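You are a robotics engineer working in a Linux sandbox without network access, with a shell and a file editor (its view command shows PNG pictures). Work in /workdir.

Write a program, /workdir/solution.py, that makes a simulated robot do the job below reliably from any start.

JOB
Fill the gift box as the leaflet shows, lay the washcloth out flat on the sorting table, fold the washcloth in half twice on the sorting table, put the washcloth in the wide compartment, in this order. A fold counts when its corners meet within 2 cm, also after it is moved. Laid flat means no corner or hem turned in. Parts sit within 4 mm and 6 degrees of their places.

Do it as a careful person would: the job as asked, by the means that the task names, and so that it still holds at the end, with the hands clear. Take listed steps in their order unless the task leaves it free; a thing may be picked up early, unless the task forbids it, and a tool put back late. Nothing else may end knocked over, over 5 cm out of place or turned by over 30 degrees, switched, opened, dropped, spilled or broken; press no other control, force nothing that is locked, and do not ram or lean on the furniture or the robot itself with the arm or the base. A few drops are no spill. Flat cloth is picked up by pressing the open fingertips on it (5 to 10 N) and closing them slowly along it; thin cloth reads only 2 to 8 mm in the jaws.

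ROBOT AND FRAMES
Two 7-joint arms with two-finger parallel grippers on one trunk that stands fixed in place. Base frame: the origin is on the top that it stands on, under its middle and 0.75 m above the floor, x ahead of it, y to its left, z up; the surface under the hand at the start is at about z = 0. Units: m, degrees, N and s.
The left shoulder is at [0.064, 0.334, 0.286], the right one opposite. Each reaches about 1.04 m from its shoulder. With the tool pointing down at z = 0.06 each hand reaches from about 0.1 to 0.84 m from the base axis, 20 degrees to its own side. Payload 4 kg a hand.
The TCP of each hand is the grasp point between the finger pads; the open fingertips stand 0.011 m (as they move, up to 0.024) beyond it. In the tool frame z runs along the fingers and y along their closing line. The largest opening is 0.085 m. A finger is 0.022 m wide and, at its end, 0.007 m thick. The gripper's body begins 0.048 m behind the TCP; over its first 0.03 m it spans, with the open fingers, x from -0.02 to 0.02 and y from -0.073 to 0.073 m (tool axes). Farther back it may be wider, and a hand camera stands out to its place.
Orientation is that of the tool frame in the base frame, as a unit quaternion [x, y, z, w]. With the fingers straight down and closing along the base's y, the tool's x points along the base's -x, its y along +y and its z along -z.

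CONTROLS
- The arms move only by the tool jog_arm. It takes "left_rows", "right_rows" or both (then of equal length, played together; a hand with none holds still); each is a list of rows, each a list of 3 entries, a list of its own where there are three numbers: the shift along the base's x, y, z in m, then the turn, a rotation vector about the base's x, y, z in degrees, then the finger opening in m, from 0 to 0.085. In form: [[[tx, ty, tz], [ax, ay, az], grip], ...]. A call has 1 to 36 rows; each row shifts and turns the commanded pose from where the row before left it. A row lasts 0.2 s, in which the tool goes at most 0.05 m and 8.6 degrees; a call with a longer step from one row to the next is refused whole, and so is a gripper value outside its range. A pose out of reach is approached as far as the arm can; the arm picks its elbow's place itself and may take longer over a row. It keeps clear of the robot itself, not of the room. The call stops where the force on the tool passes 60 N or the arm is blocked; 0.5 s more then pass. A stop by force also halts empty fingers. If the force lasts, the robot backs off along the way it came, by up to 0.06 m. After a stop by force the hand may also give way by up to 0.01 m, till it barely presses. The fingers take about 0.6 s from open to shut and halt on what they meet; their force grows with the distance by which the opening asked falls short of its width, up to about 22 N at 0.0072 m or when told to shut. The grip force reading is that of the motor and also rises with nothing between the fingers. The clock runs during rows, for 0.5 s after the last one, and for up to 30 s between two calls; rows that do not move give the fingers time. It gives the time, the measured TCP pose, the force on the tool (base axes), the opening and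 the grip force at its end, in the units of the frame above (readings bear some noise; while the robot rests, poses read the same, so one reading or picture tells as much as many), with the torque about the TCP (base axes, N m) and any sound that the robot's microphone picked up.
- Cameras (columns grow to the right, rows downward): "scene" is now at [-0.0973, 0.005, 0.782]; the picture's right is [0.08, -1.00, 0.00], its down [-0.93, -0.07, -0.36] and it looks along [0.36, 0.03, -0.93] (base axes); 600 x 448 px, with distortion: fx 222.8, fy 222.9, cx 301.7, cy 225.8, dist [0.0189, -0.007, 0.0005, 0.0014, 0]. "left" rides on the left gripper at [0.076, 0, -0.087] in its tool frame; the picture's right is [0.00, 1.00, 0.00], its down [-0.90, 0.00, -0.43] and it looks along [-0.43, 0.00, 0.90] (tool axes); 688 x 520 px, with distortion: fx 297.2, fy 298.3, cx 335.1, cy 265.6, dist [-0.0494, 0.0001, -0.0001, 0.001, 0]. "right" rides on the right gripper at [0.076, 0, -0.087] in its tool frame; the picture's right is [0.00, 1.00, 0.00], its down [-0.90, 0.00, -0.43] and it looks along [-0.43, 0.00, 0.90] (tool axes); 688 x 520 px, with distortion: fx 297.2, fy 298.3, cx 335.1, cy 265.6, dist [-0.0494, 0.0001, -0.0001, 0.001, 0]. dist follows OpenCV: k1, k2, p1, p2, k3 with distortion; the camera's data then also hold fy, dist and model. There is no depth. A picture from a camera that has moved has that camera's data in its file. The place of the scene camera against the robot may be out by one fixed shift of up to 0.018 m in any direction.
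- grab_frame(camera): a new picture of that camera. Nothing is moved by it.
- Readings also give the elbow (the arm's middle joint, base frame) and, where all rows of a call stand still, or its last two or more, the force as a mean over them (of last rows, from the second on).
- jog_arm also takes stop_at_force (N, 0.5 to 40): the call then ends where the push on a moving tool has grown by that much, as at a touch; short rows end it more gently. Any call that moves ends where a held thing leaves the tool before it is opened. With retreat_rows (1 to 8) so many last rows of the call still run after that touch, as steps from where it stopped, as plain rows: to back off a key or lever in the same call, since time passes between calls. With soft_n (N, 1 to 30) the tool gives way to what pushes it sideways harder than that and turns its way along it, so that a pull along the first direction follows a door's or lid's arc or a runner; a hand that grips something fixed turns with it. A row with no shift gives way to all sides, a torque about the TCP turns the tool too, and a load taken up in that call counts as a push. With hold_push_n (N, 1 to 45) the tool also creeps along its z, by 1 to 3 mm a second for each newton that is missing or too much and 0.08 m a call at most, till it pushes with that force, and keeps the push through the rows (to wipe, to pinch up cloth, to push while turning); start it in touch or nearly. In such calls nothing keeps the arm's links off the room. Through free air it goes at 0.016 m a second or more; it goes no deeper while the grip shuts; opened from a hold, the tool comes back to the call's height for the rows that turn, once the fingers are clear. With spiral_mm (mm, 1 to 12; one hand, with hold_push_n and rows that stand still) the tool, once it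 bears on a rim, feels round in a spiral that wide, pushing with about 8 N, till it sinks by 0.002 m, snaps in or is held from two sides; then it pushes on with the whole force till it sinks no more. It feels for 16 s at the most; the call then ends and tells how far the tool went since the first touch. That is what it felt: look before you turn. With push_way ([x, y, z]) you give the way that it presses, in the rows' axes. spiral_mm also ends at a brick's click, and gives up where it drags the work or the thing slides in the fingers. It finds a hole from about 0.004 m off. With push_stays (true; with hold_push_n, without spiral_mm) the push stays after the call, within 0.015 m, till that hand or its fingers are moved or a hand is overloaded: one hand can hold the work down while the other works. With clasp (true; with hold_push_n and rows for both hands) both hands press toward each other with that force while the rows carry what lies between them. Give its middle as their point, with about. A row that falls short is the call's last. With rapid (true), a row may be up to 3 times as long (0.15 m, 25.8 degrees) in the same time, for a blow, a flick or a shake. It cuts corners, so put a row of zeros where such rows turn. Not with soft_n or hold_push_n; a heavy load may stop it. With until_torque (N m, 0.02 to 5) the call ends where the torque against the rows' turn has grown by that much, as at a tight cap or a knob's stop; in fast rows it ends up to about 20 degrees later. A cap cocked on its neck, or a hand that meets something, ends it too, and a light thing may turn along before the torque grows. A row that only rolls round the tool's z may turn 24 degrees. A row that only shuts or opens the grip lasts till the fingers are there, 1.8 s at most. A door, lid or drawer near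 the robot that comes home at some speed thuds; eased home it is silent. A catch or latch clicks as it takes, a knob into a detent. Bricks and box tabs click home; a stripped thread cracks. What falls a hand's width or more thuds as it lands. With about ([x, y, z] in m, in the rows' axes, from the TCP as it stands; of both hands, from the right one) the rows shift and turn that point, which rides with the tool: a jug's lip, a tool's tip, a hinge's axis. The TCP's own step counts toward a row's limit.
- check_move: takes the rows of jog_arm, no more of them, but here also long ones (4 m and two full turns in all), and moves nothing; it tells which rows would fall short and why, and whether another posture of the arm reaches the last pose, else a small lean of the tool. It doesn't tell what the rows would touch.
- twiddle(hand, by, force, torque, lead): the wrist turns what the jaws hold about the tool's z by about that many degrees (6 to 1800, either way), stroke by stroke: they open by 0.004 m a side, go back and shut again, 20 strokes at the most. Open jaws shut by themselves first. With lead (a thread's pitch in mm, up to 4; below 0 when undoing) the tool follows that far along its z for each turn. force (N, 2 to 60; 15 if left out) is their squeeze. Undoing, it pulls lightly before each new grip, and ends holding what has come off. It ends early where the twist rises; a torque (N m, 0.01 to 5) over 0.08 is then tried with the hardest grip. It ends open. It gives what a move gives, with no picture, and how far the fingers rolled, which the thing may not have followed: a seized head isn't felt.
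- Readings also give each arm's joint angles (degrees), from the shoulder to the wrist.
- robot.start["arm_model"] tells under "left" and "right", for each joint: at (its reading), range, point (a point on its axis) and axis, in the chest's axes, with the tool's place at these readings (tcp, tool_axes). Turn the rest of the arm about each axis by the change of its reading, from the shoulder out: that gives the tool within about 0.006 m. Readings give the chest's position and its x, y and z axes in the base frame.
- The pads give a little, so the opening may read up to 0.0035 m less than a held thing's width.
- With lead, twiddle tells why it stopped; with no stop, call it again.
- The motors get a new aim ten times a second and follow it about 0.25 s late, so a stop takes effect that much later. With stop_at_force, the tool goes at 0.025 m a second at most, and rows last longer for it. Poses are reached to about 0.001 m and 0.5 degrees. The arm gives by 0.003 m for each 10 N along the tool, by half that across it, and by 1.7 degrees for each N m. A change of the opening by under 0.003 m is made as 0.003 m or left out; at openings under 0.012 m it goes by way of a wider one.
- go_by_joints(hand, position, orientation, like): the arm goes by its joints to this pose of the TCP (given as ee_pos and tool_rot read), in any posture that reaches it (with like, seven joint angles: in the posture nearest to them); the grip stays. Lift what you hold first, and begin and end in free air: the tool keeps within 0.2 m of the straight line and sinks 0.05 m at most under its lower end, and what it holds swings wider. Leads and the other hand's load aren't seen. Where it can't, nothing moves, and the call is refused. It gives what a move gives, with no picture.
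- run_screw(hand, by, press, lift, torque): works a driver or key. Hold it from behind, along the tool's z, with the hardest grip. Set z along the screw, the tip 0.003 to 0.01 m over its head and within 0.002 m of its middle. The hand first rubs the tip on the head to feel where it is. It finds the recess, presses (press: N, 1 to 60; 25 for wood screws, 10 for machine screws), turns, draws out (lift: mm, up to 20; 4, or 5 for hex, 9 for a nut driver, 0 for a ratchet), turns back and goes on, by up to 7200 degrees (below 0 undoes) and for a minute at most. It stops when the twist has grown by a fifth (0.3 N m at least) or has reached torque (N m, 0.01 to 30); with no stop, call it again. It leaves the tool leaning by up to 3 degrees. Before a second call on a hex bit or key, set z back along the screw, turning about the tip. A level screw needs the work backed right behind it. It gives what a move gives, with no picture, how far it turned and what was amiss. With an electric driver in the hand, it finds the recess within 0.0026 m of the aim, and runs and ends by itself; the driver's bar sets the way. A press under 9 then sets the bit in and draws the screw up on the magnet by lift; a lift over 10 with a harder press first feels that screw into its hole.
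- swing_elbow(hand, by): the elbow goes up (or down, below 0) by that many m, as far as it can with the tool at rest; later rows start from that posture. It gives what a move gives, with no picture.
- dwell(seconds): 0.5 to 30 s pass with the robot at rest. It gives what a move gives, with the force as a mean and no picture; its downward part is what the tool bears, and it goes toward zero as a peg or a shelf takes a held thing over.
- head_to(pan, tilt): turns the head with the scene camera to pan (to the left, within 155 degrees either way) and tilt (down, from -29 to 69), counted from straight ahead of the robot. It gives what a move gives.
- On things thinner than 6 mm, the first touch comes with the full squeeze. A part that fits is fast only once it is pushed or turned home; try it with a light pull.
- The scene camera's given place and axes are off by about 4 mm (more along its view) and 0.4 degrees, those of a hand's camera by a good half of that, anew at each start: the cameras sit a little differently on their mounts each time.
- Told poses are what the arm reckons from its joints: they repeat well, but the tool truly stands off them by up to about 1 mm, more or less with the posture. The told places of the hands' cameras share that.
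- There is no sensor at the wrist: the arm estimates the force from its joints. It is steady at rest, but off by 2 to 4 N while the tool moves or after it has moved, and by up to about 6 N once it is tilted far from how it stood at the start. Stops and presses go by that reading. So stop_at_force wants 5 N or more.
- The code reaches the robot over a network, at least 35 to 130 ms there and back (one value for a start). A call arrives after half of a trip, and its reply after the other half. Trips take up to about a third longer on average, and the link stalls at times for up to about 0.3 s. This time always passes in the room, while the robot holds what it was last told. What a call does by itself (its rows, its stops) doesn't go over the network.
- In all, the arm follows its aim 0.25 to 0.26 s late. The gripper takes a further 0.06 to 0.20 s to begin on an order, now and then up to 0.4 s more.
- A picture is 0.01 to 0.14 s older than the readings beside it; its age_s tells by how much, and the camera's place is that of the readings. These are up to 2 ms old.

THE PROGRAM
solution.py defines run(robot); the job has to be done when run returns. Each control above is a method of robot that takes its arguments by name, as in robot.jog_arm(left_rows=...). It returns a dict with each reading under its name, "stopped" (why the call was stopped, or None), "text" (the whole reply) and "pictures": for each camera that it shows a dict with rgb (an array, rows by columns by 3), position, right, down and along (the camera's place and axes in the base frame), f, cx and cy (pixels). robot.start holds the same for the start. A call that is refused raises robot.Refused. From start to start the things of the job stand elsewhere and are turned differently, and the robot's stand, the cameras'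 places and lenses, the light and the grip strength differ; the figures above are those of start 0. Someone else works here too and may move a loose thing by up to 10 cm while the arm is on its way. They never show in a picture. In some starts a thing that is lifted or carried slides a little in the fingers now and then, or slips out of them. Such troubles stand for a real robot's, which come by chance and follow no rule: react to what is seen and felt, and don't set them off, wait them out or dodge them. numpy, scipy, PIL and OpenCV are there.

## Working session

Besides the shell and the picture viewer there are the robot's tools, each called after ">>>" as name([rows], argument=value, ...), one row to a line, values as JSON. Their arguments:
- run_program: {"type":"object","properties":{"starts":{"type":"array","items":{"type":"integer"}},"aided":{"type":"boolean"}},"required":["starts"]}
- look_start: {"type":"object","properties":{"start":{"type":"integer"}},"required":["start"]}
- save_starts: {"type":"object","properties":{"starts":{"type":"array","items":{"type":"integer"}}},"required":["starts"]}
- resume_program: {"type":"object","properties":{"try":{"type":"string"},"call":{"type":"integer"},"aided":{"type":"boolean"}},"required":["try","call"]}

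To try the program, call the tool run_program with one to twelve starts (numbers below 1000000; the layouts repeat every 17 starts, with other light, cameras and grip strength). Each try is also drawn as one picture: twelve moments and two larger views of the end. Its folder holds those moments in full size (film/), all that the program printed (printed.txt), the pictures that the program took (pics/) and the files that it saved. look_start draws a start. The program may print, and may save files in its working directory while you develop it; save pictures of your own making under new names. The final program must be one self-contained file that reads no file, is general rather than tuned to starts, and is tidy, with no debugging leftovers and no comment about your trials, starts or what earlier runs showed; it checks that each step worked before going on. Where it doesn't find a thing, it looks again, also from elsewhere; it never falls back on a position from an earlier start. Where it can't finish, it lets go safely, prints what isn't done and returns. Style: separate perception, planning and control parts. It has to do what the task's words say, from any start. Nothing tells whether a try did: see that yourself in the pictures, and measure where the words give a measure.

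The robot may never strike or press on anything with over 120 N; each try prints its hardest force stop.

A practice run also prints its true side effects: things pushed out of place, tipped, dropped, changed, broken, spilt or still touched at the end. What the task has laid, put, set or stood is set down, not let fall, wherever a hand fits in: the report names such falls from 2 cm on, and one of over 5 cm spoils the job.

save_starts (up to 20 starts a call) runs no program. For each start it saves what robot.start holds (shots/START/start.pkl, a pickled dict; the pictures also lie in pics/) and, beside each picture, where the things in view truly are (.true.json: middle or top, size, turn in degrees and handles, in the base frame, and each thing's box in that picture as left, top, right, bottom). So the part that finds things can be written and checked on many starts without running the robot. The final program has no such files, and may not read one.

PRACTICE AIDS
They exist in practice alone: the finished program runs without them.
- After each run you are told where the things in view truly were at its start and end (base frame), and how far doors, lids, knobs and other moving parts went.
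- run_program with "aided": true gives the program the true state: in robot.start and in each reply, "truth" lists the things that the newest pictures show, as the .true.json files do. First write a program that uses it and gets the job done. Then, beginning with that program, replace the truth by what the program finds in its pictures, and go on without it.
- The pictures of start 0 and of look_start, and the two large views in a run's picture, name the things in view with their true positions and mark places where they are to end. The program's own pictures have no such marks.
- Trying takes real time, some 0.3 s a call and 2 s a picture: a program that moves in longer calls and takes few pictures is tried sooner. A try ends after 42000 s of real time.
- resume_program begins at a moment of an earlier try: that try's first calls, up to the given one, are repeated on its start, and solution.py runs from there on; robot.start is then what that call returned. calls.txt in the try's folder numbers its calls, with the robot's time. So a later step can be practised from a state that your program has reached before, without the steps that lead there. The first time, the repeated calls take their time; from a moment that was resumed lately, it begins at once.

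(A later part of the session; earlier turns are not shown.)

>>> run_program(starts=[223,224,225,226,227,228,229,230,231,232,233,234])

```text
start 223: the program ran to its end; ended at 892 s after 494 calls; force stops 0; side effects: none; picture: runs/148_start223/film.png
truly, at the start (base frame, m): long strip middle [0.53, -0.516, 0.028], turned -45.0 degrees; short strip middle [0.46, -0.587, 0.028], turned -45.0 degrees; short strip middle [0.495, -0.552, 0.028], turned -45.0 degrees; pink jar middle [0.418, -0.633, 0.04], turned -7.0 degrees; yellow jar middle [0.42, -0.769, 0.04], turned -88.0 degrees; green jar middle [0.365, -0.58, 0.04], turned -32.0 degrees; purple jar middle [0.311, -0.634, 0.04], turned -107.0 degrees; orange jar middle [0.475, -0.717, 0.04], turned 19.0 degrees; blue jar middle [0.364, -0.687, 0.04], turned -82.0 degrees; washcloth middle [0.06, -0.143, 0.022], its own corners [[0.095, -0.177, 0.003], [0.057, -0.065, 0.007], [0.008, -0.168, 0.035], [0.061, -0.25, 0.003]], 28% lying open; sorting table top [0.327, -0.225, 0.0], turned -45.0 degrees; wide compartment top [0.33, -0.417, 0.01], turned -45.0 degrees; gift leaflet middle [0.392, -0.066, 0.133], turned -60.0 degrees; gift board middle [0.371, -0.534, 0.01], turned -45.0 degrees; gift box middle [0.292, -0.455, 0.031], turned -45.0 degrees; teal t-shirt middle [0.571, -0.824, 0.037], its own corners (two of the hem, then the upper outer ends) [[0.627, -0.88, 0.002], [0.567, -0.836, 0.001], [0.602, -0.723, 0.001], [0.55, -0.92, 0.001]], the middle of its top edge [0.521, -0.755, 0.005], 19% lying open
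truly, at the end (base frame, m): pink jar middle [0.212, -0.455, 0.043], turned -8.0 degrees; yellow jar middle [0.252, -0.497, 0.043], turned -87.0 degrees; green jar middle [0.294, -0.536, 0.043], turned -33.0 degrees; washcloth middle [0.329, -0.388, 0.023], its own corners [[0.332, -0.3, 0.02], [0.334, -0.304, 0.016], [0.327, -0.305, 0.013], [0.326, -0.306, 0.03]], 25% lying open; sorting table top [0.327, -0.225, 0.0], turned -45.0 degrees; wide compartment top [0.333, -0.416, 0.01], turned -45.0 degrees; gift box middle [0.295, -0.453, 0.031], turned -45.0 degrees; gift board middle [0.372, -0.533, 0.01], turned -45.0 degrees; gift leaflet middle [0.42, -0.046, 0.133], turned -57.0 degrees
Folding starts over: stopped in row 4 (right hand): the held thing left the tool; the commanded pose is now the measured one
Flattening starts over: the cloth is no longer where it was seen
Done: the box is filled and the folded washcloth lies in its wide compartment.

start 224: the program ran to its end; ended at 720 s after 395 calls; force stops 0; side effects: none; picture: runs/148_start224/film.png
truly, at the start (base frame, m): long strip middle [0.495, -0.481, 0.028], turned -45.0 degrees; short strip middle [0.424, -0.551, 0.028], turned -45.0 degrees; short strip middle [0.46, -0.516, 0.028], turned -45.0 degrees; pink jar middle [0.383, -0.597, 0.04], turned -7.0 degrees; yellow jar middle [0.367, -0.757, 0.038], turned -60.0 degrees; green jar middle [0.33, -0.544, 0.04], turned -32.0 degrees; purple jar middle [0.276, -0.598, 0.04], turned -107.0 degrees; orange jar middle [0.436, -0.65, 0.04], turned 18.0 degrees; blue jar middle [0.329, -0.651, 0.04], turned -82.0 degrees; washcloth middle [-0.035, -0.178, 0.021], its own corners [[0.001, -0.212, 0.003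], [-0.044, -0.108, 0.005], [-0.097, -0.195, 0.03], [-0.029, -0.287, 0.003]], 28% lying open; sorting table top [0.292, -0.189, 0.0], turned -45.0 degrees; wide compartment top [0.295, -0.381, 0.01], turned -45.0 degrees; gift leaflet middle [0.433, -0.083, 0.133], turned -54.0 degrees; gift board middle [0.336, -0.498, 0.01], turned -45.0 degrees; gift box middle [0.257, -0.419, 0.031], turned -45.0 degrees; teal t-shirt middle [0.536, -0.788, 0.037], its own corners (two of the hem, then the upper outer ends) [[0.592, -0.845, 0.002], [0.532, -0.801, 0.001], [0.567, -0.688, 0.001], [0.515, -0.885, 0.001]], the middle of its top edge [0.486, -0.72, 0.005], 19% lying open
truly, at the end (base frame, m): pink jar middle [0.175, -0.421, 0.043], turned -8.0 degrees; yellow jar middle [0.215, -0.461, 0.043], turned 13.0 degrees; washcloth middle [0.29, -0.357, 0.023], its own corners [[0.294, -0.269, 0.015], [0.293, -0.267, 0.02], [0.292, -0.275, 0.033], [0.288, -0.274, 0.012]], 26% lying open; sorting table top [0.292, -0.189, 0.0], turned -45.0 degrees; wide compartment top [0.296, -0.381, 0.01], turned -45.0 degrees; gift box middle [0.259, -0.419, 0.031], turned -45.0 degrees; gift board middle [0.336, -0.498, 0.01], turned -45.0 degrees; gift leaflet middle [0.442, -0.076, 0.133], turned -54.0 degrees
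truly, parts that move: right drawer of the table slides from 0 (shut) to 310 (open) mm: 0 at the start, 0 to 0 on the way, 0 at the end
Done: the box is filled and the folded washcloth lies in its wide compartment.

start 225: the program ran to its end; ended at 322 s after 150 calls; force stops 0; side effects: none; picture: runs/148_start225/film.png
truly, at the start (base frame, m): long strip middle [0.495, -0.481, 0.028], turned -45.0 degrees; short strip middle [0.424, -0.552, 0.028], turned -45.0 degrees; short strip middle [0.46, -0.516, 0.028], turned -45.0 degrees; pink jar middle [0.383, -0.598, 0.04], turned -7.0 degrees; yellow jar middle [0.382, -0.704, 0.04], turned -57.0 degrees; green jar middle [0.33, -0.544, 0.04], turned -32.0 degrees; purple jar middle [0.255, -0.61, 0.04], turned -39.0 degrees; orange jar middle [0.436, -0.651, 0.04], turned 18.0 degrees; blue jar middle [0.329, -0.651, 0.04], turned -82.0 degrees; washcloth middle [0.009, -0.158, 0.021], its own corners [[0.045, -0.189, 0.003], [-0.006, -0.085, 0.007], [-0.056, -0.184, 0.033], [0.035, -0.26, 0.003]], 28% lying open; sorting table top [0.292, -0.189, 0.0], turned -45.0 degrees; wide compartment top [0.295, -0.381, 0.01], turned -45.0 degrees; gift leaflet middle [0.394, -0.053, 0.133], turned -59.0 degrees; teal t-shirt middle [0.536, -0.788, 0.037], its own corners (two of the hem, then the upper outer ends) [[0.591, -0.845, 0.002], [0.532, -0.801, 0.001], [0.567, -0.688, 0.001], [0.515, -0.885, 0.001]], the middle of its top edge [0.486, -0.72, 0.005], 19% lying open; gift board middle [0.336, -0.499, 0.01], turned -45.0 degrees; gift box middle [0.257, -0.419, 0.031], turned -45.0 degrees
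truly, at the end (base frame, m): long strip middle [0.195, -0.481, 0.03], turned -45.0 degrees; short strip middle [0.424, -0.552, 0.028], turned -45.0 degrees; short strip middle [0.46, -0.516, 0.028], turned -45.0 degrees; pink jar middle [0.383, -0.598, 0.04], turned -7.0 degrees; yellow jar middle [0.382, -0.704, 0.04], turned -57.0 degrees; green jar middle [0.33, -0.544, 0.04], turned -32.0 degrees; purple jar middle [0.255, -0.61, 0.04], turned -39.0 degrees; orange jar middle [0.436, -0.651, 0.04], turned 18.0 degrees; blue jar middle [0.329, -0.651, 0.04], turned -82.0 degrees; washcloth middle [0.009, -0.158, 0.021], its own corners [[0.045, -0.189, 0.003], [-0.006, -0.085, 0.007], [-0.056, -0.184, 0.033], [0.035, -0.26, 0.003]], 28% lying open; sorting table top [0.292, -0.189, 0.0], turned -45.0 degrees; wide compartment top [0.295, -0.381, 0.01], turned -45.0 degrees; gift board middle [0.336, -0.499, 0.01], turned -45.0 degrees; teal t-shirt middle [0.536, -0.788, 0.037], its own corners (two of the hem, then the upper outer ends) [[0.591, -0.845, 0.002], [0.532, -0.801, 0.001], [0.567, -0.688, 0.001], [0.515, -0.885, 0.001]], the middle of its top edge [0.486, -0.72, 0.005], 19% lying open; gift box middle [0.257, -0.419, 0.031], turned -45.0 degrees; gift leaflet middle [0.394, -0.053, 0.133], turned -59.0 degrees
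The long strip needs another try: it is not in the fingers
The long strip needs another try: the long strip is not in sight
The long strip needs another try: the long strip is not in sight
The long strip needs another try: the long strip is not in sight
The long strip needs another try: the long strip is not in sight
The long strip needs another try: the long strip is not in sight
Not done: fill the gift box; lay the washcloth flat, fold it twice and put it in the box (the long strip is not in the box).

start 226: the program ran to its end; ended at 652 s after 377 calls; force stops 0; side effects: none; picture: runs/148_start226/film.png
truly, at the start (base frame, m): long strip middle [0.566, -0.481, 0.028], turned -45.0 degrees; short strip middle [0.495, -0.551, 0.028], turned -45.0 degrees; short strip middle [0.531, -0.516, 0.028], turned -45.0 degrees; pink jar middle [0.453, -0.597, 0.04], turned -7.0 degrees; yellow jar middle [0.438, -0.725, 0.04], turned 116.0 degrees; green jar middle [0.4, -0.544, 0.04], turned -32.0 degrees; purple jar middle [0.347, -0.598, 0.04], turned -107.0 degrees; orange jar middle [0.507, -0.65, 0.04], turned 18.0 degrees; blue jar middle [0.4, -0.651, 0.04], turned -82.0 degrees; washcloth middle [0.15, -0.116, 0.02], its own corners [[0.182, -0.159, 0.003], [0.171, -0.043, 0.003], [0.082, -0.111, 0.027], [0.125, -0.224, 0.003]], 32% lying open; sorting table top [0.362, -0.189, 0.0], turned -45.0 degrees; wide compartment top [0.365, -0.381, 0.01], turned -45.0 degrees; gift leaflet middle [0.398, -0.02, 0.133], turned -28.0 degrees; gift box middle [0.328, -0.419, 0.031], turned -45.0 degrees; gift board middle [0.407, -0.498, 0.01], turned -45.0 degrees
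truly, at the end (base frame, m): long strip middle [0.265, -0.48, 0.03], turned -45.0 degrees; short strip middle [0.245, -0.46, 0.03], turned -135.0 degrees; short strip middle [0.285, -0.501, 0.03], turned -135.0 degrees; pink jar middle [0.242, -0.419, 0.043], turned -38.0 degrees; yellow jar middle [0.284, -0.461, 0.043], turned 117.0 degrees; green jar middle [0.325, -0.503, 0.043], turned -33.0 degrees; purple jar middle [0.205, -0.457, 0.043], turned -108.0 degrees; orange jar middle [0.247, -0.502, 0.043], turned 15.0 degrees; washcloth middle [0.361, -0.354, 0.023], its own corners [[0.36, -0.27, 0.013], [0.356, -0.274, 0.027], [0.365, -0.266, 0.02], [0.373, -0.271, 0.018]], 24% lying open; sorting table top [0.362, -0.189, 0.0], turned -45.0 degrees; wide compartment top [0.366, -0.382, 0.01], turned -45.0 degrees; gift box middle [0.328, -0.42, 0.031], turned -45.0 degrees; gift board middle [0.407, -0.498, 0.01], turned -45.0 degrees; gift leaflet middle [0.409, -0.006, 0.133], turned -31.0 degrees
Done: the box is filled and the folded washcloth lies in its wide compartment.

start 227: the program ran to its end; ended at 789 s after 440 calls; force stops 0; side effects: none; picture: runs/148_start227/film.png
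truly, at the start (base frame, m): long strip middle [0.566, -0.481, 0.028], turned -45.0 degrees; short strip middle [0.495, -0.551, 0.028], turned -45.0 degrees; short strip middle [0.531, -0.516, 0.028], turned -45.0 degrees; pink jar middle [0.453, -0.597, 0.04], turned -7.0 degrees; yellow jar middle [0.468, -0.716, 0.04], turned 130.0 degrees; green jar middle [0.4, -0.544, 0.04], turned -32.0 degrees; purple jar middle [0.347, -0.598, 0.04], turned -107.0 degrees; orange jar middle [0.507, -0.65, 0.04], turned 18.0 degrees; blue jar middle [0.4, -0.651, 0.04], turned -82.0 degrees; washcloth middle [0.132, -0.18, 0.022], its own corners [[0.159, -0.218, 0.003], [0.134, -0.101, 0.007], [0.063, -0.196, 0.032], [0.135, -0.285, 0.003]], 27% lying open; sorting table top [0.362, -0.189, 0.0], turned -45.0 degrees; wide compartment top [0.365, -0.381, 0.01], turned -45.0 degrees; gift leaflet middle [0.423, -0.079, 0.133], turned -38.0 degrees
truly, at the end (base frame, m): long strip middle [0.267, -0.48, 0.03], turned -45.0 degrees; short strip middle [0.247, -0.459, 0.03], turned -134.0 degrees; short strip middle [0.287, -0.501, 0.03], turned -135.0 degrees; pink jar middle [0.245, -0.42, 0.043], turned -8.0 degrees; yellow jar middle [0.286, -0.461, 0.043], turned 129.0 degrees; green jar middle [0.326, -0.502, 0.043], turned -33.0 degrees; purple jar middle [0.208, -0.458, 0.043], turned -108.0 degrees; orange jar middle [0.246, -0.498, 0.043], turned 18.0 degrees; blue jar middle [0.289, -0.542, 0.043], turned -79.0 degrees; washcloth middle [0.362, -0.356, 0.022], its own corners [[0.361, -0.271, 0.013], [0.362, -0.269, 0.02], [0.368, -0.264, 0.029], [0.357, -0.274, 0.03]], 26% lying open; sorting table top [0.362, -0.189, 0.0], turned -45.0 degrees; wide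 compartment top [0.367, -0.381, 0.01], turned -45.0 degrees; gift box middle [0.329, -0.419, 0.031], turned -45.0 degrees; gift board middle [0.407, -0.498, 0.01], turned -45.0 degrees; gift leaflet middle [0.442, -0.062, 0.133], turned -42.0 degrees
The blue jar needs another try: stopped in row 4 (right hand): the held thing left the tool; the commanded pose is now the measured one
Flattening starts over: no side corner landed in the open
Done: the box is filled and the folded washcloth lies in its wide compartment.

start 228: the program ran to its end; ended at 628 s after 350 calls; force stops 0; side effects: none; picture: runs/148_start228/film.png
truly, at the start (base frame, m): long strip middle [0.566, -0.481, 0.028], turned -45.0 degrees; short strip middle [0.495, -0.551, 0.028], turned -45.0 degrees; short strip middle [0.531, -0.516, 0.028], turned -45.0 degrees; pink jar middle [0.453, -0.597, 0.04], turned -7.0 degrees; yellow jar middle [0.448, -0.744, 0.04], turned 92.0 degrees; green jar middle [0.4, -0.544, 0.04], turned -32.0 degrees; purple jar middle [0.347, -0.598, 0.04], turned -107.0 degrees; orange jar middle [0.52, -0.681, 0.04], turned 13.0 degrees; blue jar middle [0.4, -0.651, 0.04], turned -82.0 degrees; washcloth middle [0.102, -0.163, 0.021], its own corners [[0.138, -0.197, 0.003], [0.088, -0.089, 0.007], [0.032, -0.189, 0.031], [0.129, -0.264, 0.003]], 28% lying open; sorting table top [0.362, -0.189, 0.0], turned -45.0 degrees; wide compartment top [0.365, -0.381, 0.01], turned -45.0 degrees; gift board middle [0.407, -0.498, 0.01], turned -45.0 degrees; gift leaflet middle [0.497, -0.071, 0.133], turned -33.0 degrees; gift box middle [0.328, -0.419, 0.031], turned -45.0 degrees; teal t-shirt middle [0.607, -0.788, 0.037], its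 own corners (two of the hem, then the upper outer ends) [[0.662, -0.845, 0.002], [0.603, -0.801, 0.001], [0.638, -0.688, 0.001], [0.586, -0.885, 0.001]], the middle of its top edge [0.557, -0.72, 0.005], 19% lying open
truly, at the end (base frame, m): long strip middle [0.265, -0.481, 0.03], turned -45.0 degrees; short strip middle [0.244, -0.459, 0.03], turned 45.0 degrees; short strip middle [0.285, -0.501, 0.03], turned -134.0 degrees; pink jar middle [0.245, -0.42, 0.043], turned -8.0 degrees; yellow jar middle [0.284, -0.462, 0.043], turned 91.0 degrees; green jar middle [0.325, -0.503, 0.043], turned -33.0 degrees; purple jar middle [0.205, -0.457, 0.043], turned -108.0 degrees; orange jar middle [0.245, -0.499, 0.043], turned 13.0 degrees; blue jar middle [0.287, -0.542, 0.043], turned -79.0 degrees; washcloth middle [0.36, -0.355, 0.022], its own corners [[0.36, -0.271, 0.029], [0.363, -0.272, 0.013], [0.371, -0.27, 0.016], [0.364, -0.267, 0.019]], 26% lying open; sorting table top [0.362, -0.189, 0.0], turned -45.0 degrees; wide compartment top [0.366, -0.382, 0.01], turned -46.0 degrees; gift box middle [0.327, -0.42, 0.031], turned -46.0 degrees; gift board middle [0.406, -0.499, 0.01], turned -45.0 degrees; gift leaflet middle [0.497, -0.071, 0.133], turned -33.0 degrees
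truly, parts that move: right drawer of the table slides from 0 (shut) to 310 (open) mm: 0 at the start, 0 to 0 on the way, 0 at the end
Done: the box is filled and the folded washcloth lies in its wide compartment.

start 229: the program ran to its end; ended at 702 s after 379 calls; force stops 0; side effects: none; picture: runs/148_start229/film.png
truly, at the start (base frame, m): long strip middle [0.566, -0.481, 0.028], turned -45.0 degrees; short strip middle [0.495, -0.551, 0.028], turned -45.0 degrees; short strip middle [0.531, -0.516, 0.028], turned -45.0 degrees; pink jar middle [0.453, -0.597, 0.04], turned -7.0 degrees; yellow jar middle [0.453, -0.704, 0.04], turned -57.0 degrees; green jar middle [0.4, -0.544, 0.04], turned -32.0 degrees; purple jar middle [0.347, -0.598, 0.04], turned -107.0 degrees; orange jar middle [0.507, -0.65, 0.04], turned 18.0 degrees; blue jar middle [0.4, -0.651, 0.04], turned -82.0 degrees; washcloth middle [0.035, -0.143, 0.021], its own corners [[0.072, -0.173, 0.003], [0.021, -0.069, 0.006], [-0.032, -0.168, 0.031], [0.06, -0.244, 0.003]], 29% lying open; sorting table top [0.362, -0.189, 0.0], turned -45.0 degrees; wide compartment top [0.365, -0.381, 0.01], turned -45.0 degrees; gift leaflet middle [0.406, -0.056, 0.133], turned -34.0 degrees; gift board middle [0.407, -0.498, 0.01], turned -45.0 degrees; gift box middle [0.328, -0.419, 0.031], turned -45.0 degrees
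truly, at the end (base frame, m): long strip middle [0.264, -0.481, 0.03], turned -45.0 degrees; short strip middle [0.244, -0.46, 0.03], turned -135.0 degrees; pink jar middle [0.243, -0.42, 0.043], turned -8.0 degrees; yellow jar middle [0.283, -0.462, 0.043], turned -57.0 degrees; purple jar middle [0.205, -0.457, 0.043], turned -108.0 degrees; washcloth middle [0.36, -0.356, 0.023], its own corners [[0.368, -0.266, 0.024], [0.366, -0.275, 0.017], [0.358, -0.273, 0.013], [0.357, -0.274, 0.029]], 26% lying open; sorting table top [0.362, -0.189, 0.0], turned -45.0 degrees; wide compartment top [0.365, -0.382, 0.01], turned -46.0 degrees; gift box middle [0.327, -0.42, 0.031], turned -46.0 degrees; gift board middle [0.407, -0.498, 0.01], turned -45.0 degrees; gift leaflet middle [0.425, -0.037, 0.133], turned -39.0 degrees
Done: the box is filled and the folded washcloth lies in its wide compartment.

start 230: the program ran to its end; ended at 1302 s after 693 calls; force stops 0; side effects: none; picture: runs/148_start230/film.png
truly, at the start (base frame, m): long strip middle [0.566, -0.481, 0.028], turned -45.0 degrees; short strip middle [0.495, -0.551, 0.028], turned -45.0 degrees; short strip middle [0.531, -0.516, 0.028], turned -45.0 degrees; pink jar middle [0.453, -0.597, 0.04], turned -7.0 degrees; yellow jar middle [0.484, -0.734, 0.038], turned 150.0 degrees; green jar middle [0.4, -0.544, 0.04], turned -32.0 degrees; purple jar middle [0.347, -0.598, 0.04], turned -107.0 degrees; orange jar middle [0.507, -0.65, 0.04], turned 18.0 degrees; blue jar middle [0.4, -0.651, 0.04], turned -82.0 degrees; washcloth middle [0.15, -0.12, 0.019], its own corners [[0.178, -0.162, 0.003], [0.169, -0.047, 0.003], [0.058, -0.013, 0.023], [0.115, -0.224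, 0.003]], 36% lying open; sorting table top [0.362, -0.189, 0.0], turned -45.0 degrees; wide compartment top [0.365, -0.381, 0.01], turned -45.0 degrees; gift leaflet middle [0.383, -0.046, 0.133], turned -49.0 degrees; gift board middle [0.407, -0.498, 0.01], turned -45.0 degrees; gift box middle [0.328, -0.419, 0.031], turned -45.0 degrees; teal t-shirt middle [0.607, -0.788, 0.037], its own corners (two of the hem, then the upper outer ends) [[0.662, -0.845, 0.002], [0.603, -0.801, 0.001], [0.638, -0.688, 0.001], [0.586, -0.885, 0.001]], the middle of its top edge [0.557, -0.72, 0.005], 19% lying open
truly, at the end (base frame, m): long strip middle [0.267, -0.481, 0.03], turned -45.0 degrees; short strip middle [0.246, -0.46, 0.03], turned -136.0 degrees; pink jar middle [0.245, -0.421, 0.043], turned -8.0 degrees; yellow jar middle [0.286, -0.462, 0.043], turned 166.0 degrees; purple jar middle [0.207, -0.459, 0.043], turned -109.0 degrees; orange jar middle [0.247, -0.498, 0.043], turned 17.0 degrees; washcloth middle [0.36, -0.356, 0.023], its own corners [[0.365, -0.267, 0.018], [0.361, -0.271, 0.013], [0.358, -0.273, 0.032], [0.365, -0.265, 0.025]], 26% lying open; sorting table top [0.362, -0.189, 0.0], turned -45.0 degrees; wide compartment top [0.367, -0.381, 0.01], turned -45.0 degrees; gift box middle [0.329, -0.419, 0.031], turned -45.0 degrees; gift board middle [0.407, -0.498, 0.01], turned -45.0 degrees; gift leaflet middle [0.404, -0.027, 0.133], turned -49.0 degrees
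Flattening starts over: no corner came free
Folding starts over: the corners do not meet
Flattening starts over: no side corner landed in the open
Flattening starts over: no corner of the cloth is in sight
Done: the box is filled and the folded washcloth lies in its wide compartment.

start 231: the program ran to its end; ended at 597 s after 346 calls; force stops 0; side effects: none; picture: runs/148_start231/film.png
truly, at the start (base frame, m): long strip middle [0.566, -0.481, 0.028], turned -45.0 degrees; short strip middle [0.495, -0.551, 0.028], turned -45.0 degrees; short strip middle [0.531, -0.516, 0.028], turned -45.0 degrees; pink jar middle [0.453, -0.597, 0.04], turned -7.0 degrees; yellow jar middle [0.43, -0.751, 0.037], turned -131.0 degrees; green jar middle [0.401, -0.532, 0.04], turned 62.0 degrees; purple jar middle [0.347, -0.598, 0.04], turned -107.0 degrees; orange jar middle [0.525, -0.646, 0.04], turned -172.0 degrees; blue jar middle [0.4, -0.651, 0.04], turned -82.0 degrees; washcloth middle [0.131, -0.104, 0.022], its own corners [[0.163, -0.136, 0.003], [0.133, -0.027, 0.007], [0.06, -0.112, 0.032], [0.133, -0.212, 0.003]], 28% lying open; sorting table top [0.362, -0.189, 0.0], turned -45.0 degrees; wide compartment top [0.365, -0.381, 0.01], turned -45.0 degrees; gift leaflet middle [0.436, -0.08, 0.133], turned -58.0 degrees; gift board middle [0.407, -0.498, 0.01], turned -45.0 degrees; gift box middle [0.328, -0.419, 0.031], turned -45.0 degrees; teal t-shirt middle [0.607, -0.788, 0.037], its own corners (two of the hem, then the upper outer ends) [[0.662, -0.845, 0.002], [0.603, -0.801, 0.001], [0.638, -0.688, 0.001], [0.586, -0.885, 0.001]], the middle of its top edge [0.557, -0.72, 0.005], 19% lying open
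truly, at the end (base frame, m): long strip middle [0.263, -0.483, 0.03], turned -45.0 degrees; short strip middle [0.243, -0.462, 0.03], turned -135.0 degrees; pink jar middle [0.242, -0.423, 0.043], turned -7.0 degrees; yellow jar middle [0.283, -0.464, 0.043], turned -129.0 degrees; purple jar middle [0.206, -0.461, 0.043], turned -108.0 degrees; orange jar middle [0.245, -0.502, 0.043], turned -172.0 degrees; washcloth middle [0.359, -0.357, 0.023], its own corners [[0.372, -0.274, 0.013], [0.356, -0.275, 0.013], [0.359, -0.271, 0.034], [0.369, -0.271, 0.017]], 26% lying open; sorting table top [0.362, -0.189, 0.0], turned -45.0 degrees; wide compartment top [0.364, -0.384, 0.01], turned -45.0 degrees; gift box middle [0.326, -0.421, 0.031], turned -45.0 degrees; gift board middle [0.406, -0.499, 0.01], turned -45.0 degrees; gift leaflet middle [0.442, -0.076, 0.133], turned -58.0 degrees
truly, parts that move: right drawer of the table slides from 0 (shut) to 310 (open) mm: 0 at the start, 0 to 0 on the way, 0 at the end
Done: the box is filled and the folded washcloth lies in its wide compartment.

start 232: the program ran to its end; ended at 957 s after 502 calls; force stops 0; side effects: none; picture: runs/148_start232/film.png
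truly, at the start (base frame, m): long strip middle [0.566, -0.481, 0.028], turned -45.0 degrees; short strip middle [0.495, -0.551, 0.028], turned -45.0 degrees; short strip middle [0.531, -0.516, 0.028], turned -45.0 degrees; pink jar middle [0.453, -0.597, 0.04], turned -7.0 degrees; yellow jar middle [0.453, -0.704, 0.04], turned -57.0 degrees; green jar middle [0.4, -0.544, 0.04], turned -32.0 degrees; purple jar middle [0.347, -0.598, 0.04], turned -107.0 degrees; orange jar middle [0.525, -0.655, 0.04], turned -140.0 degrees; blue jar middle [0.4, -0.651, 0.04], turned -82.0 degrees; washcloth middle [0.112, -0.118, 0.021], its own corners [[0.148, -0.15, 0.003], [0.105, -0.043, 0.007], [0.041, -0.136, 0.032], [0.122, -0.224, 0.003]], 28% lying open; sorting table top [0.362, -0.189, 0.0], turned -45.0 degrees; wide compartment top [0.365, -0.381, 0.01], turned -45.0 degrees; gift leaflet middle [0.394, -0.023, 0.133], turned -41.0 degrees; gift box middle [0.328, -0.419, 0.031], turned -45.0 degrees
truly, at the end (base frame, m): long strip middle [0.264, -0.482, 0.03], turned -45.0 degrees; short strip middle [0.244, -0.461, 0.03], turned -135.0 degrees; short strip middle [0.285, -0.502, 0.03], turned -135.0 degrees; pink jar middle [0.243, -0.422, 0.043], turned -8.0 degrees; yellow jar middle [0.282, -0.463, 0.043], turned -57.0 degrees; green jar middle [0.324, -0.505, 0.043], turned -33.0 degrees; purple jar middle [0.206, -0.459, 0.043], turned -108.0 degrees; orange jar middle [0.246, -0.501, 0.043], turned -140.0 degrees; blue jar middle [0.287, -0.542, 0.043], turned -83.0 degrees; washcloth middle [0.361, -0.355, 0.023], its own corners [[0.365, -0.266, 0.023], [0.37, -0.272, 0.018], [0.356, -0.274, 0.012], [0.355, -0.276, 0.031]], 25% lying open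; sorting table top [0.362, -0.189, 0.0], turned -45.0 degrees; wide compartment top [0.365, -0.383, 0.01], turned -45.0 degrees; gift box middle [0.327, -0.421, 0.031], turned -45.0 degrees; gift board middle [0.406, -0.499, 0.01], turned -45.0 degrees; gift leaflet middle [0.399, -0.018, 0.133], turned -42.0 degrees
Folding starts over: the corners do not meet
Done: the box is filled and the folded washcloth lies in its wide compartment.

start 233: the program ran to its end; ended at 1815 s after 990 calls; force stops 0; side effects: none; picture: runs/148_start233/film.png
truly, at the start (base frame, m): long strip middle [0.566, -0.481, 0.028], turned -45.0 degrees; short strip middle [0.495, -0.551, 0.028], turned -45.0 degrees; short strip middle [0.531, -0.516, 0.028], turned -45.0 degrees; pink jar middle [0.453, -0.597, 0.04], turned -7.0 degrees; yellow jar middle [0.444, -0.74, 0.04], turned 160.0 degrees; green jar middle [0.4, -0.544, 0.04], turned -32.0 degrees; purple jar middle [0.347, -0.598, 0.04], turned -107.0 degrees; orange jar middle [0.507, -0.65, 0.04], turned 18.0 degrees; blue jar middle [0.4, -0.651, 0.04], turned -82.0 degrees; washcloth middle [0.127, -0.142, 0.024], its own corners [[0.15, -0.178, 0.003], [0.137, -0.063, 0.009], [0.148, -0.159, 0.062], [0.085, -0.244, 0.003]], 25% lying open; sorting table top [0.362, -0.189, 0.0], turned -45.0 degrees; wide compartment top [0.365, -0.381, 0.01], turned -45.0 degrees; gift leaflet middle [0.398, -0.046, 0.133], turned -53.0 degrees; gift board middle [0.407, -0.498, 0.01], turned -45.0 degrees; gift box middle [0.328, -0.419, 0.031], turned -45.0 degrees
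truly, at the end (base frame, m): long strip middle [0.266, -0.483, 0.03], turned -45.0 degrees; short strip middle [0.246, -0.462, 0.03], turned -136.0 degrees; pink jar middle [0.244, -0.423, 0.043], turned -8.0 degrees; yellow jar middle [0.284, -0.464, 0.043], turned 159.0 degrees; purple jar middle [0.206, -0.462, 0.043], turned -108.0 degrees; washcloth middle [0.36, -0.355, 0.023], its own corners [[0.36, -0.27, 0.013], [0.36, -0.273, 0.021], [0.365, -0.266, 0.028], [0.354, -0.276, 0.033]], 25% lying open; sorting table top [0.362, -0.189, 0.0], turned -45.0 degrees; wide compartment top [0.365, -0.383, 0.01], turned -45.0 degrees; gift box middle [0.327, -0.421, 0.031], turned -45.0 degrees; gift board middle [0.407, -0.498, 0.01], turned -45.0 degrees; gift leaflet middle [0.413, -0.035, 0.133], turned -52.0 degrees
The short strip needs another try: it does not go in
The yellow jar needs another try: it does not stand in its place
Flattening starts over: stopped in row 15 (left hand): the held thing left the tool; the commanded pose is now the measured one
Flattening starts over: no corner of the cloth is in sight
Flattening starts over: stopped in row 8 (left hand): the held thing left the tool; the commanded pose is now the measured one
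Flattening starts over: the hands do not hold the ends of one hem
Flattening starts over: no side corner landed in the open
Folding starts over: the corners do not meet
Flattening starts over: the cloth is no longer where it was seen
Flattening starts over: no corner of the cloth is in sight
Flattening starts over: no side corner landed in the open
Flattening starts over: no corner came free
Done: the box is filled and the folded washcloth lies in its wide compartment.

start 234: the program ran to its end; ended at 681 s after 388 calls; force stops 0; side effects: none; picture: runs/148_start234/film.png
truly, at the start (base frame, m): long strip middle [0.566, -0.481, 0.028], turned -45.0 degrees; short strip middle [0.495, -0.552, 0.028], turned -45.0 degrees; short strip middle [0.53, -0.516, 0.028], turned -45.0 degrees; pink jar middle [0.453, -0.598, 0.04], turned -7.0 degrees; yellow jar middle [0.463, -0.733, 0.04], turned 175.0 degrees; green jar middle [0.4, -0.544, 0.04], turned -32.0 degrees; purple jar middle [0.346, -0.598, 0.04], turned -107.0 degrees; orange jar middle [0.506, -0.651, 0.04], turned 18.0 degrees; blue jar middle [0.4, -0.651, 0.04], turned -82.0 degrees; washcloth middle [0.051, -0.156, 0.02], its own corners [[0.089, -0.192, 0.003], [0.041, -0.083, 0.004], [-0.072, -0.096, 0.009], [0.063, -0.267, 0.003]], 34% lying open; sorting table top [0.362, -0.189, 0.0], turned -45.0 degrees; wide compartment top [0.365, -0.381, 0.01], turned -45.0 degrees; gift leaflet middle [0.384, -0.025, 0.133], turned -39.0 degrees; gift board middle [0.407, -0.499, 0.01], turned -45.0 degrees; gift box middle [0.327, -0.419, 0.031], turned -45.0 degrees; teal t-shirt middle [0.606, -0.788, 0.037], its own corners (two of the hem, then the upper outer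 ends) [[0.662, -0.845, 0.002], [0.602, -0.801, 0.001], [0.638, -0.688, 0.001], [0.586, -0.885, 0.001]], the middle of its top edge [0.556, -0.72, 0.005], 19% lying open
truly, at the end (base frame, m): long strip middle [0.266, -0.482, 0.03], turned -45.0 degrees; short strip middle [0.246, -0.461, 0.03], turned -135.0 degrees; pink jar middle [0.244, -0.422, 0.043], turned -7.0 degrees; yellow jar middle [0.284, -0.463, 0.043], turned 174.0 degrees; purple jar middle [0.207, -0.46, 0.043], turned -107.0 degrees; washcloth middle [0.36, -0.356, 0.023], its own corners [[0.362, -0.269, 0.03], [0.354, -0.277, 0.013], [0.372, -0.274, 0.015], [0.367, -0.266, 0.02]], 26% lying open; sorting table top [0.362, -0.189, 0.0], turned -45.0 degrees; wide compartment top [0.366, -0.383, 0.01], turned -45.0 degrees; gift box middle [0.328, -0.42, 0.031], turned -45.0 degrees; gift board middle [0.407, -0.499, 0.01], turned -45.0 degrees; gift leaflet middle [0.396, -0.012, 0.133], turned -40.0 degrees
Flattening starts over: stopped in row 10 (left hand): the held thing left the tool; the commanded pose is now the measured one
Done: the box is filled and the folded washcloth lies in its wide compartment.
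```

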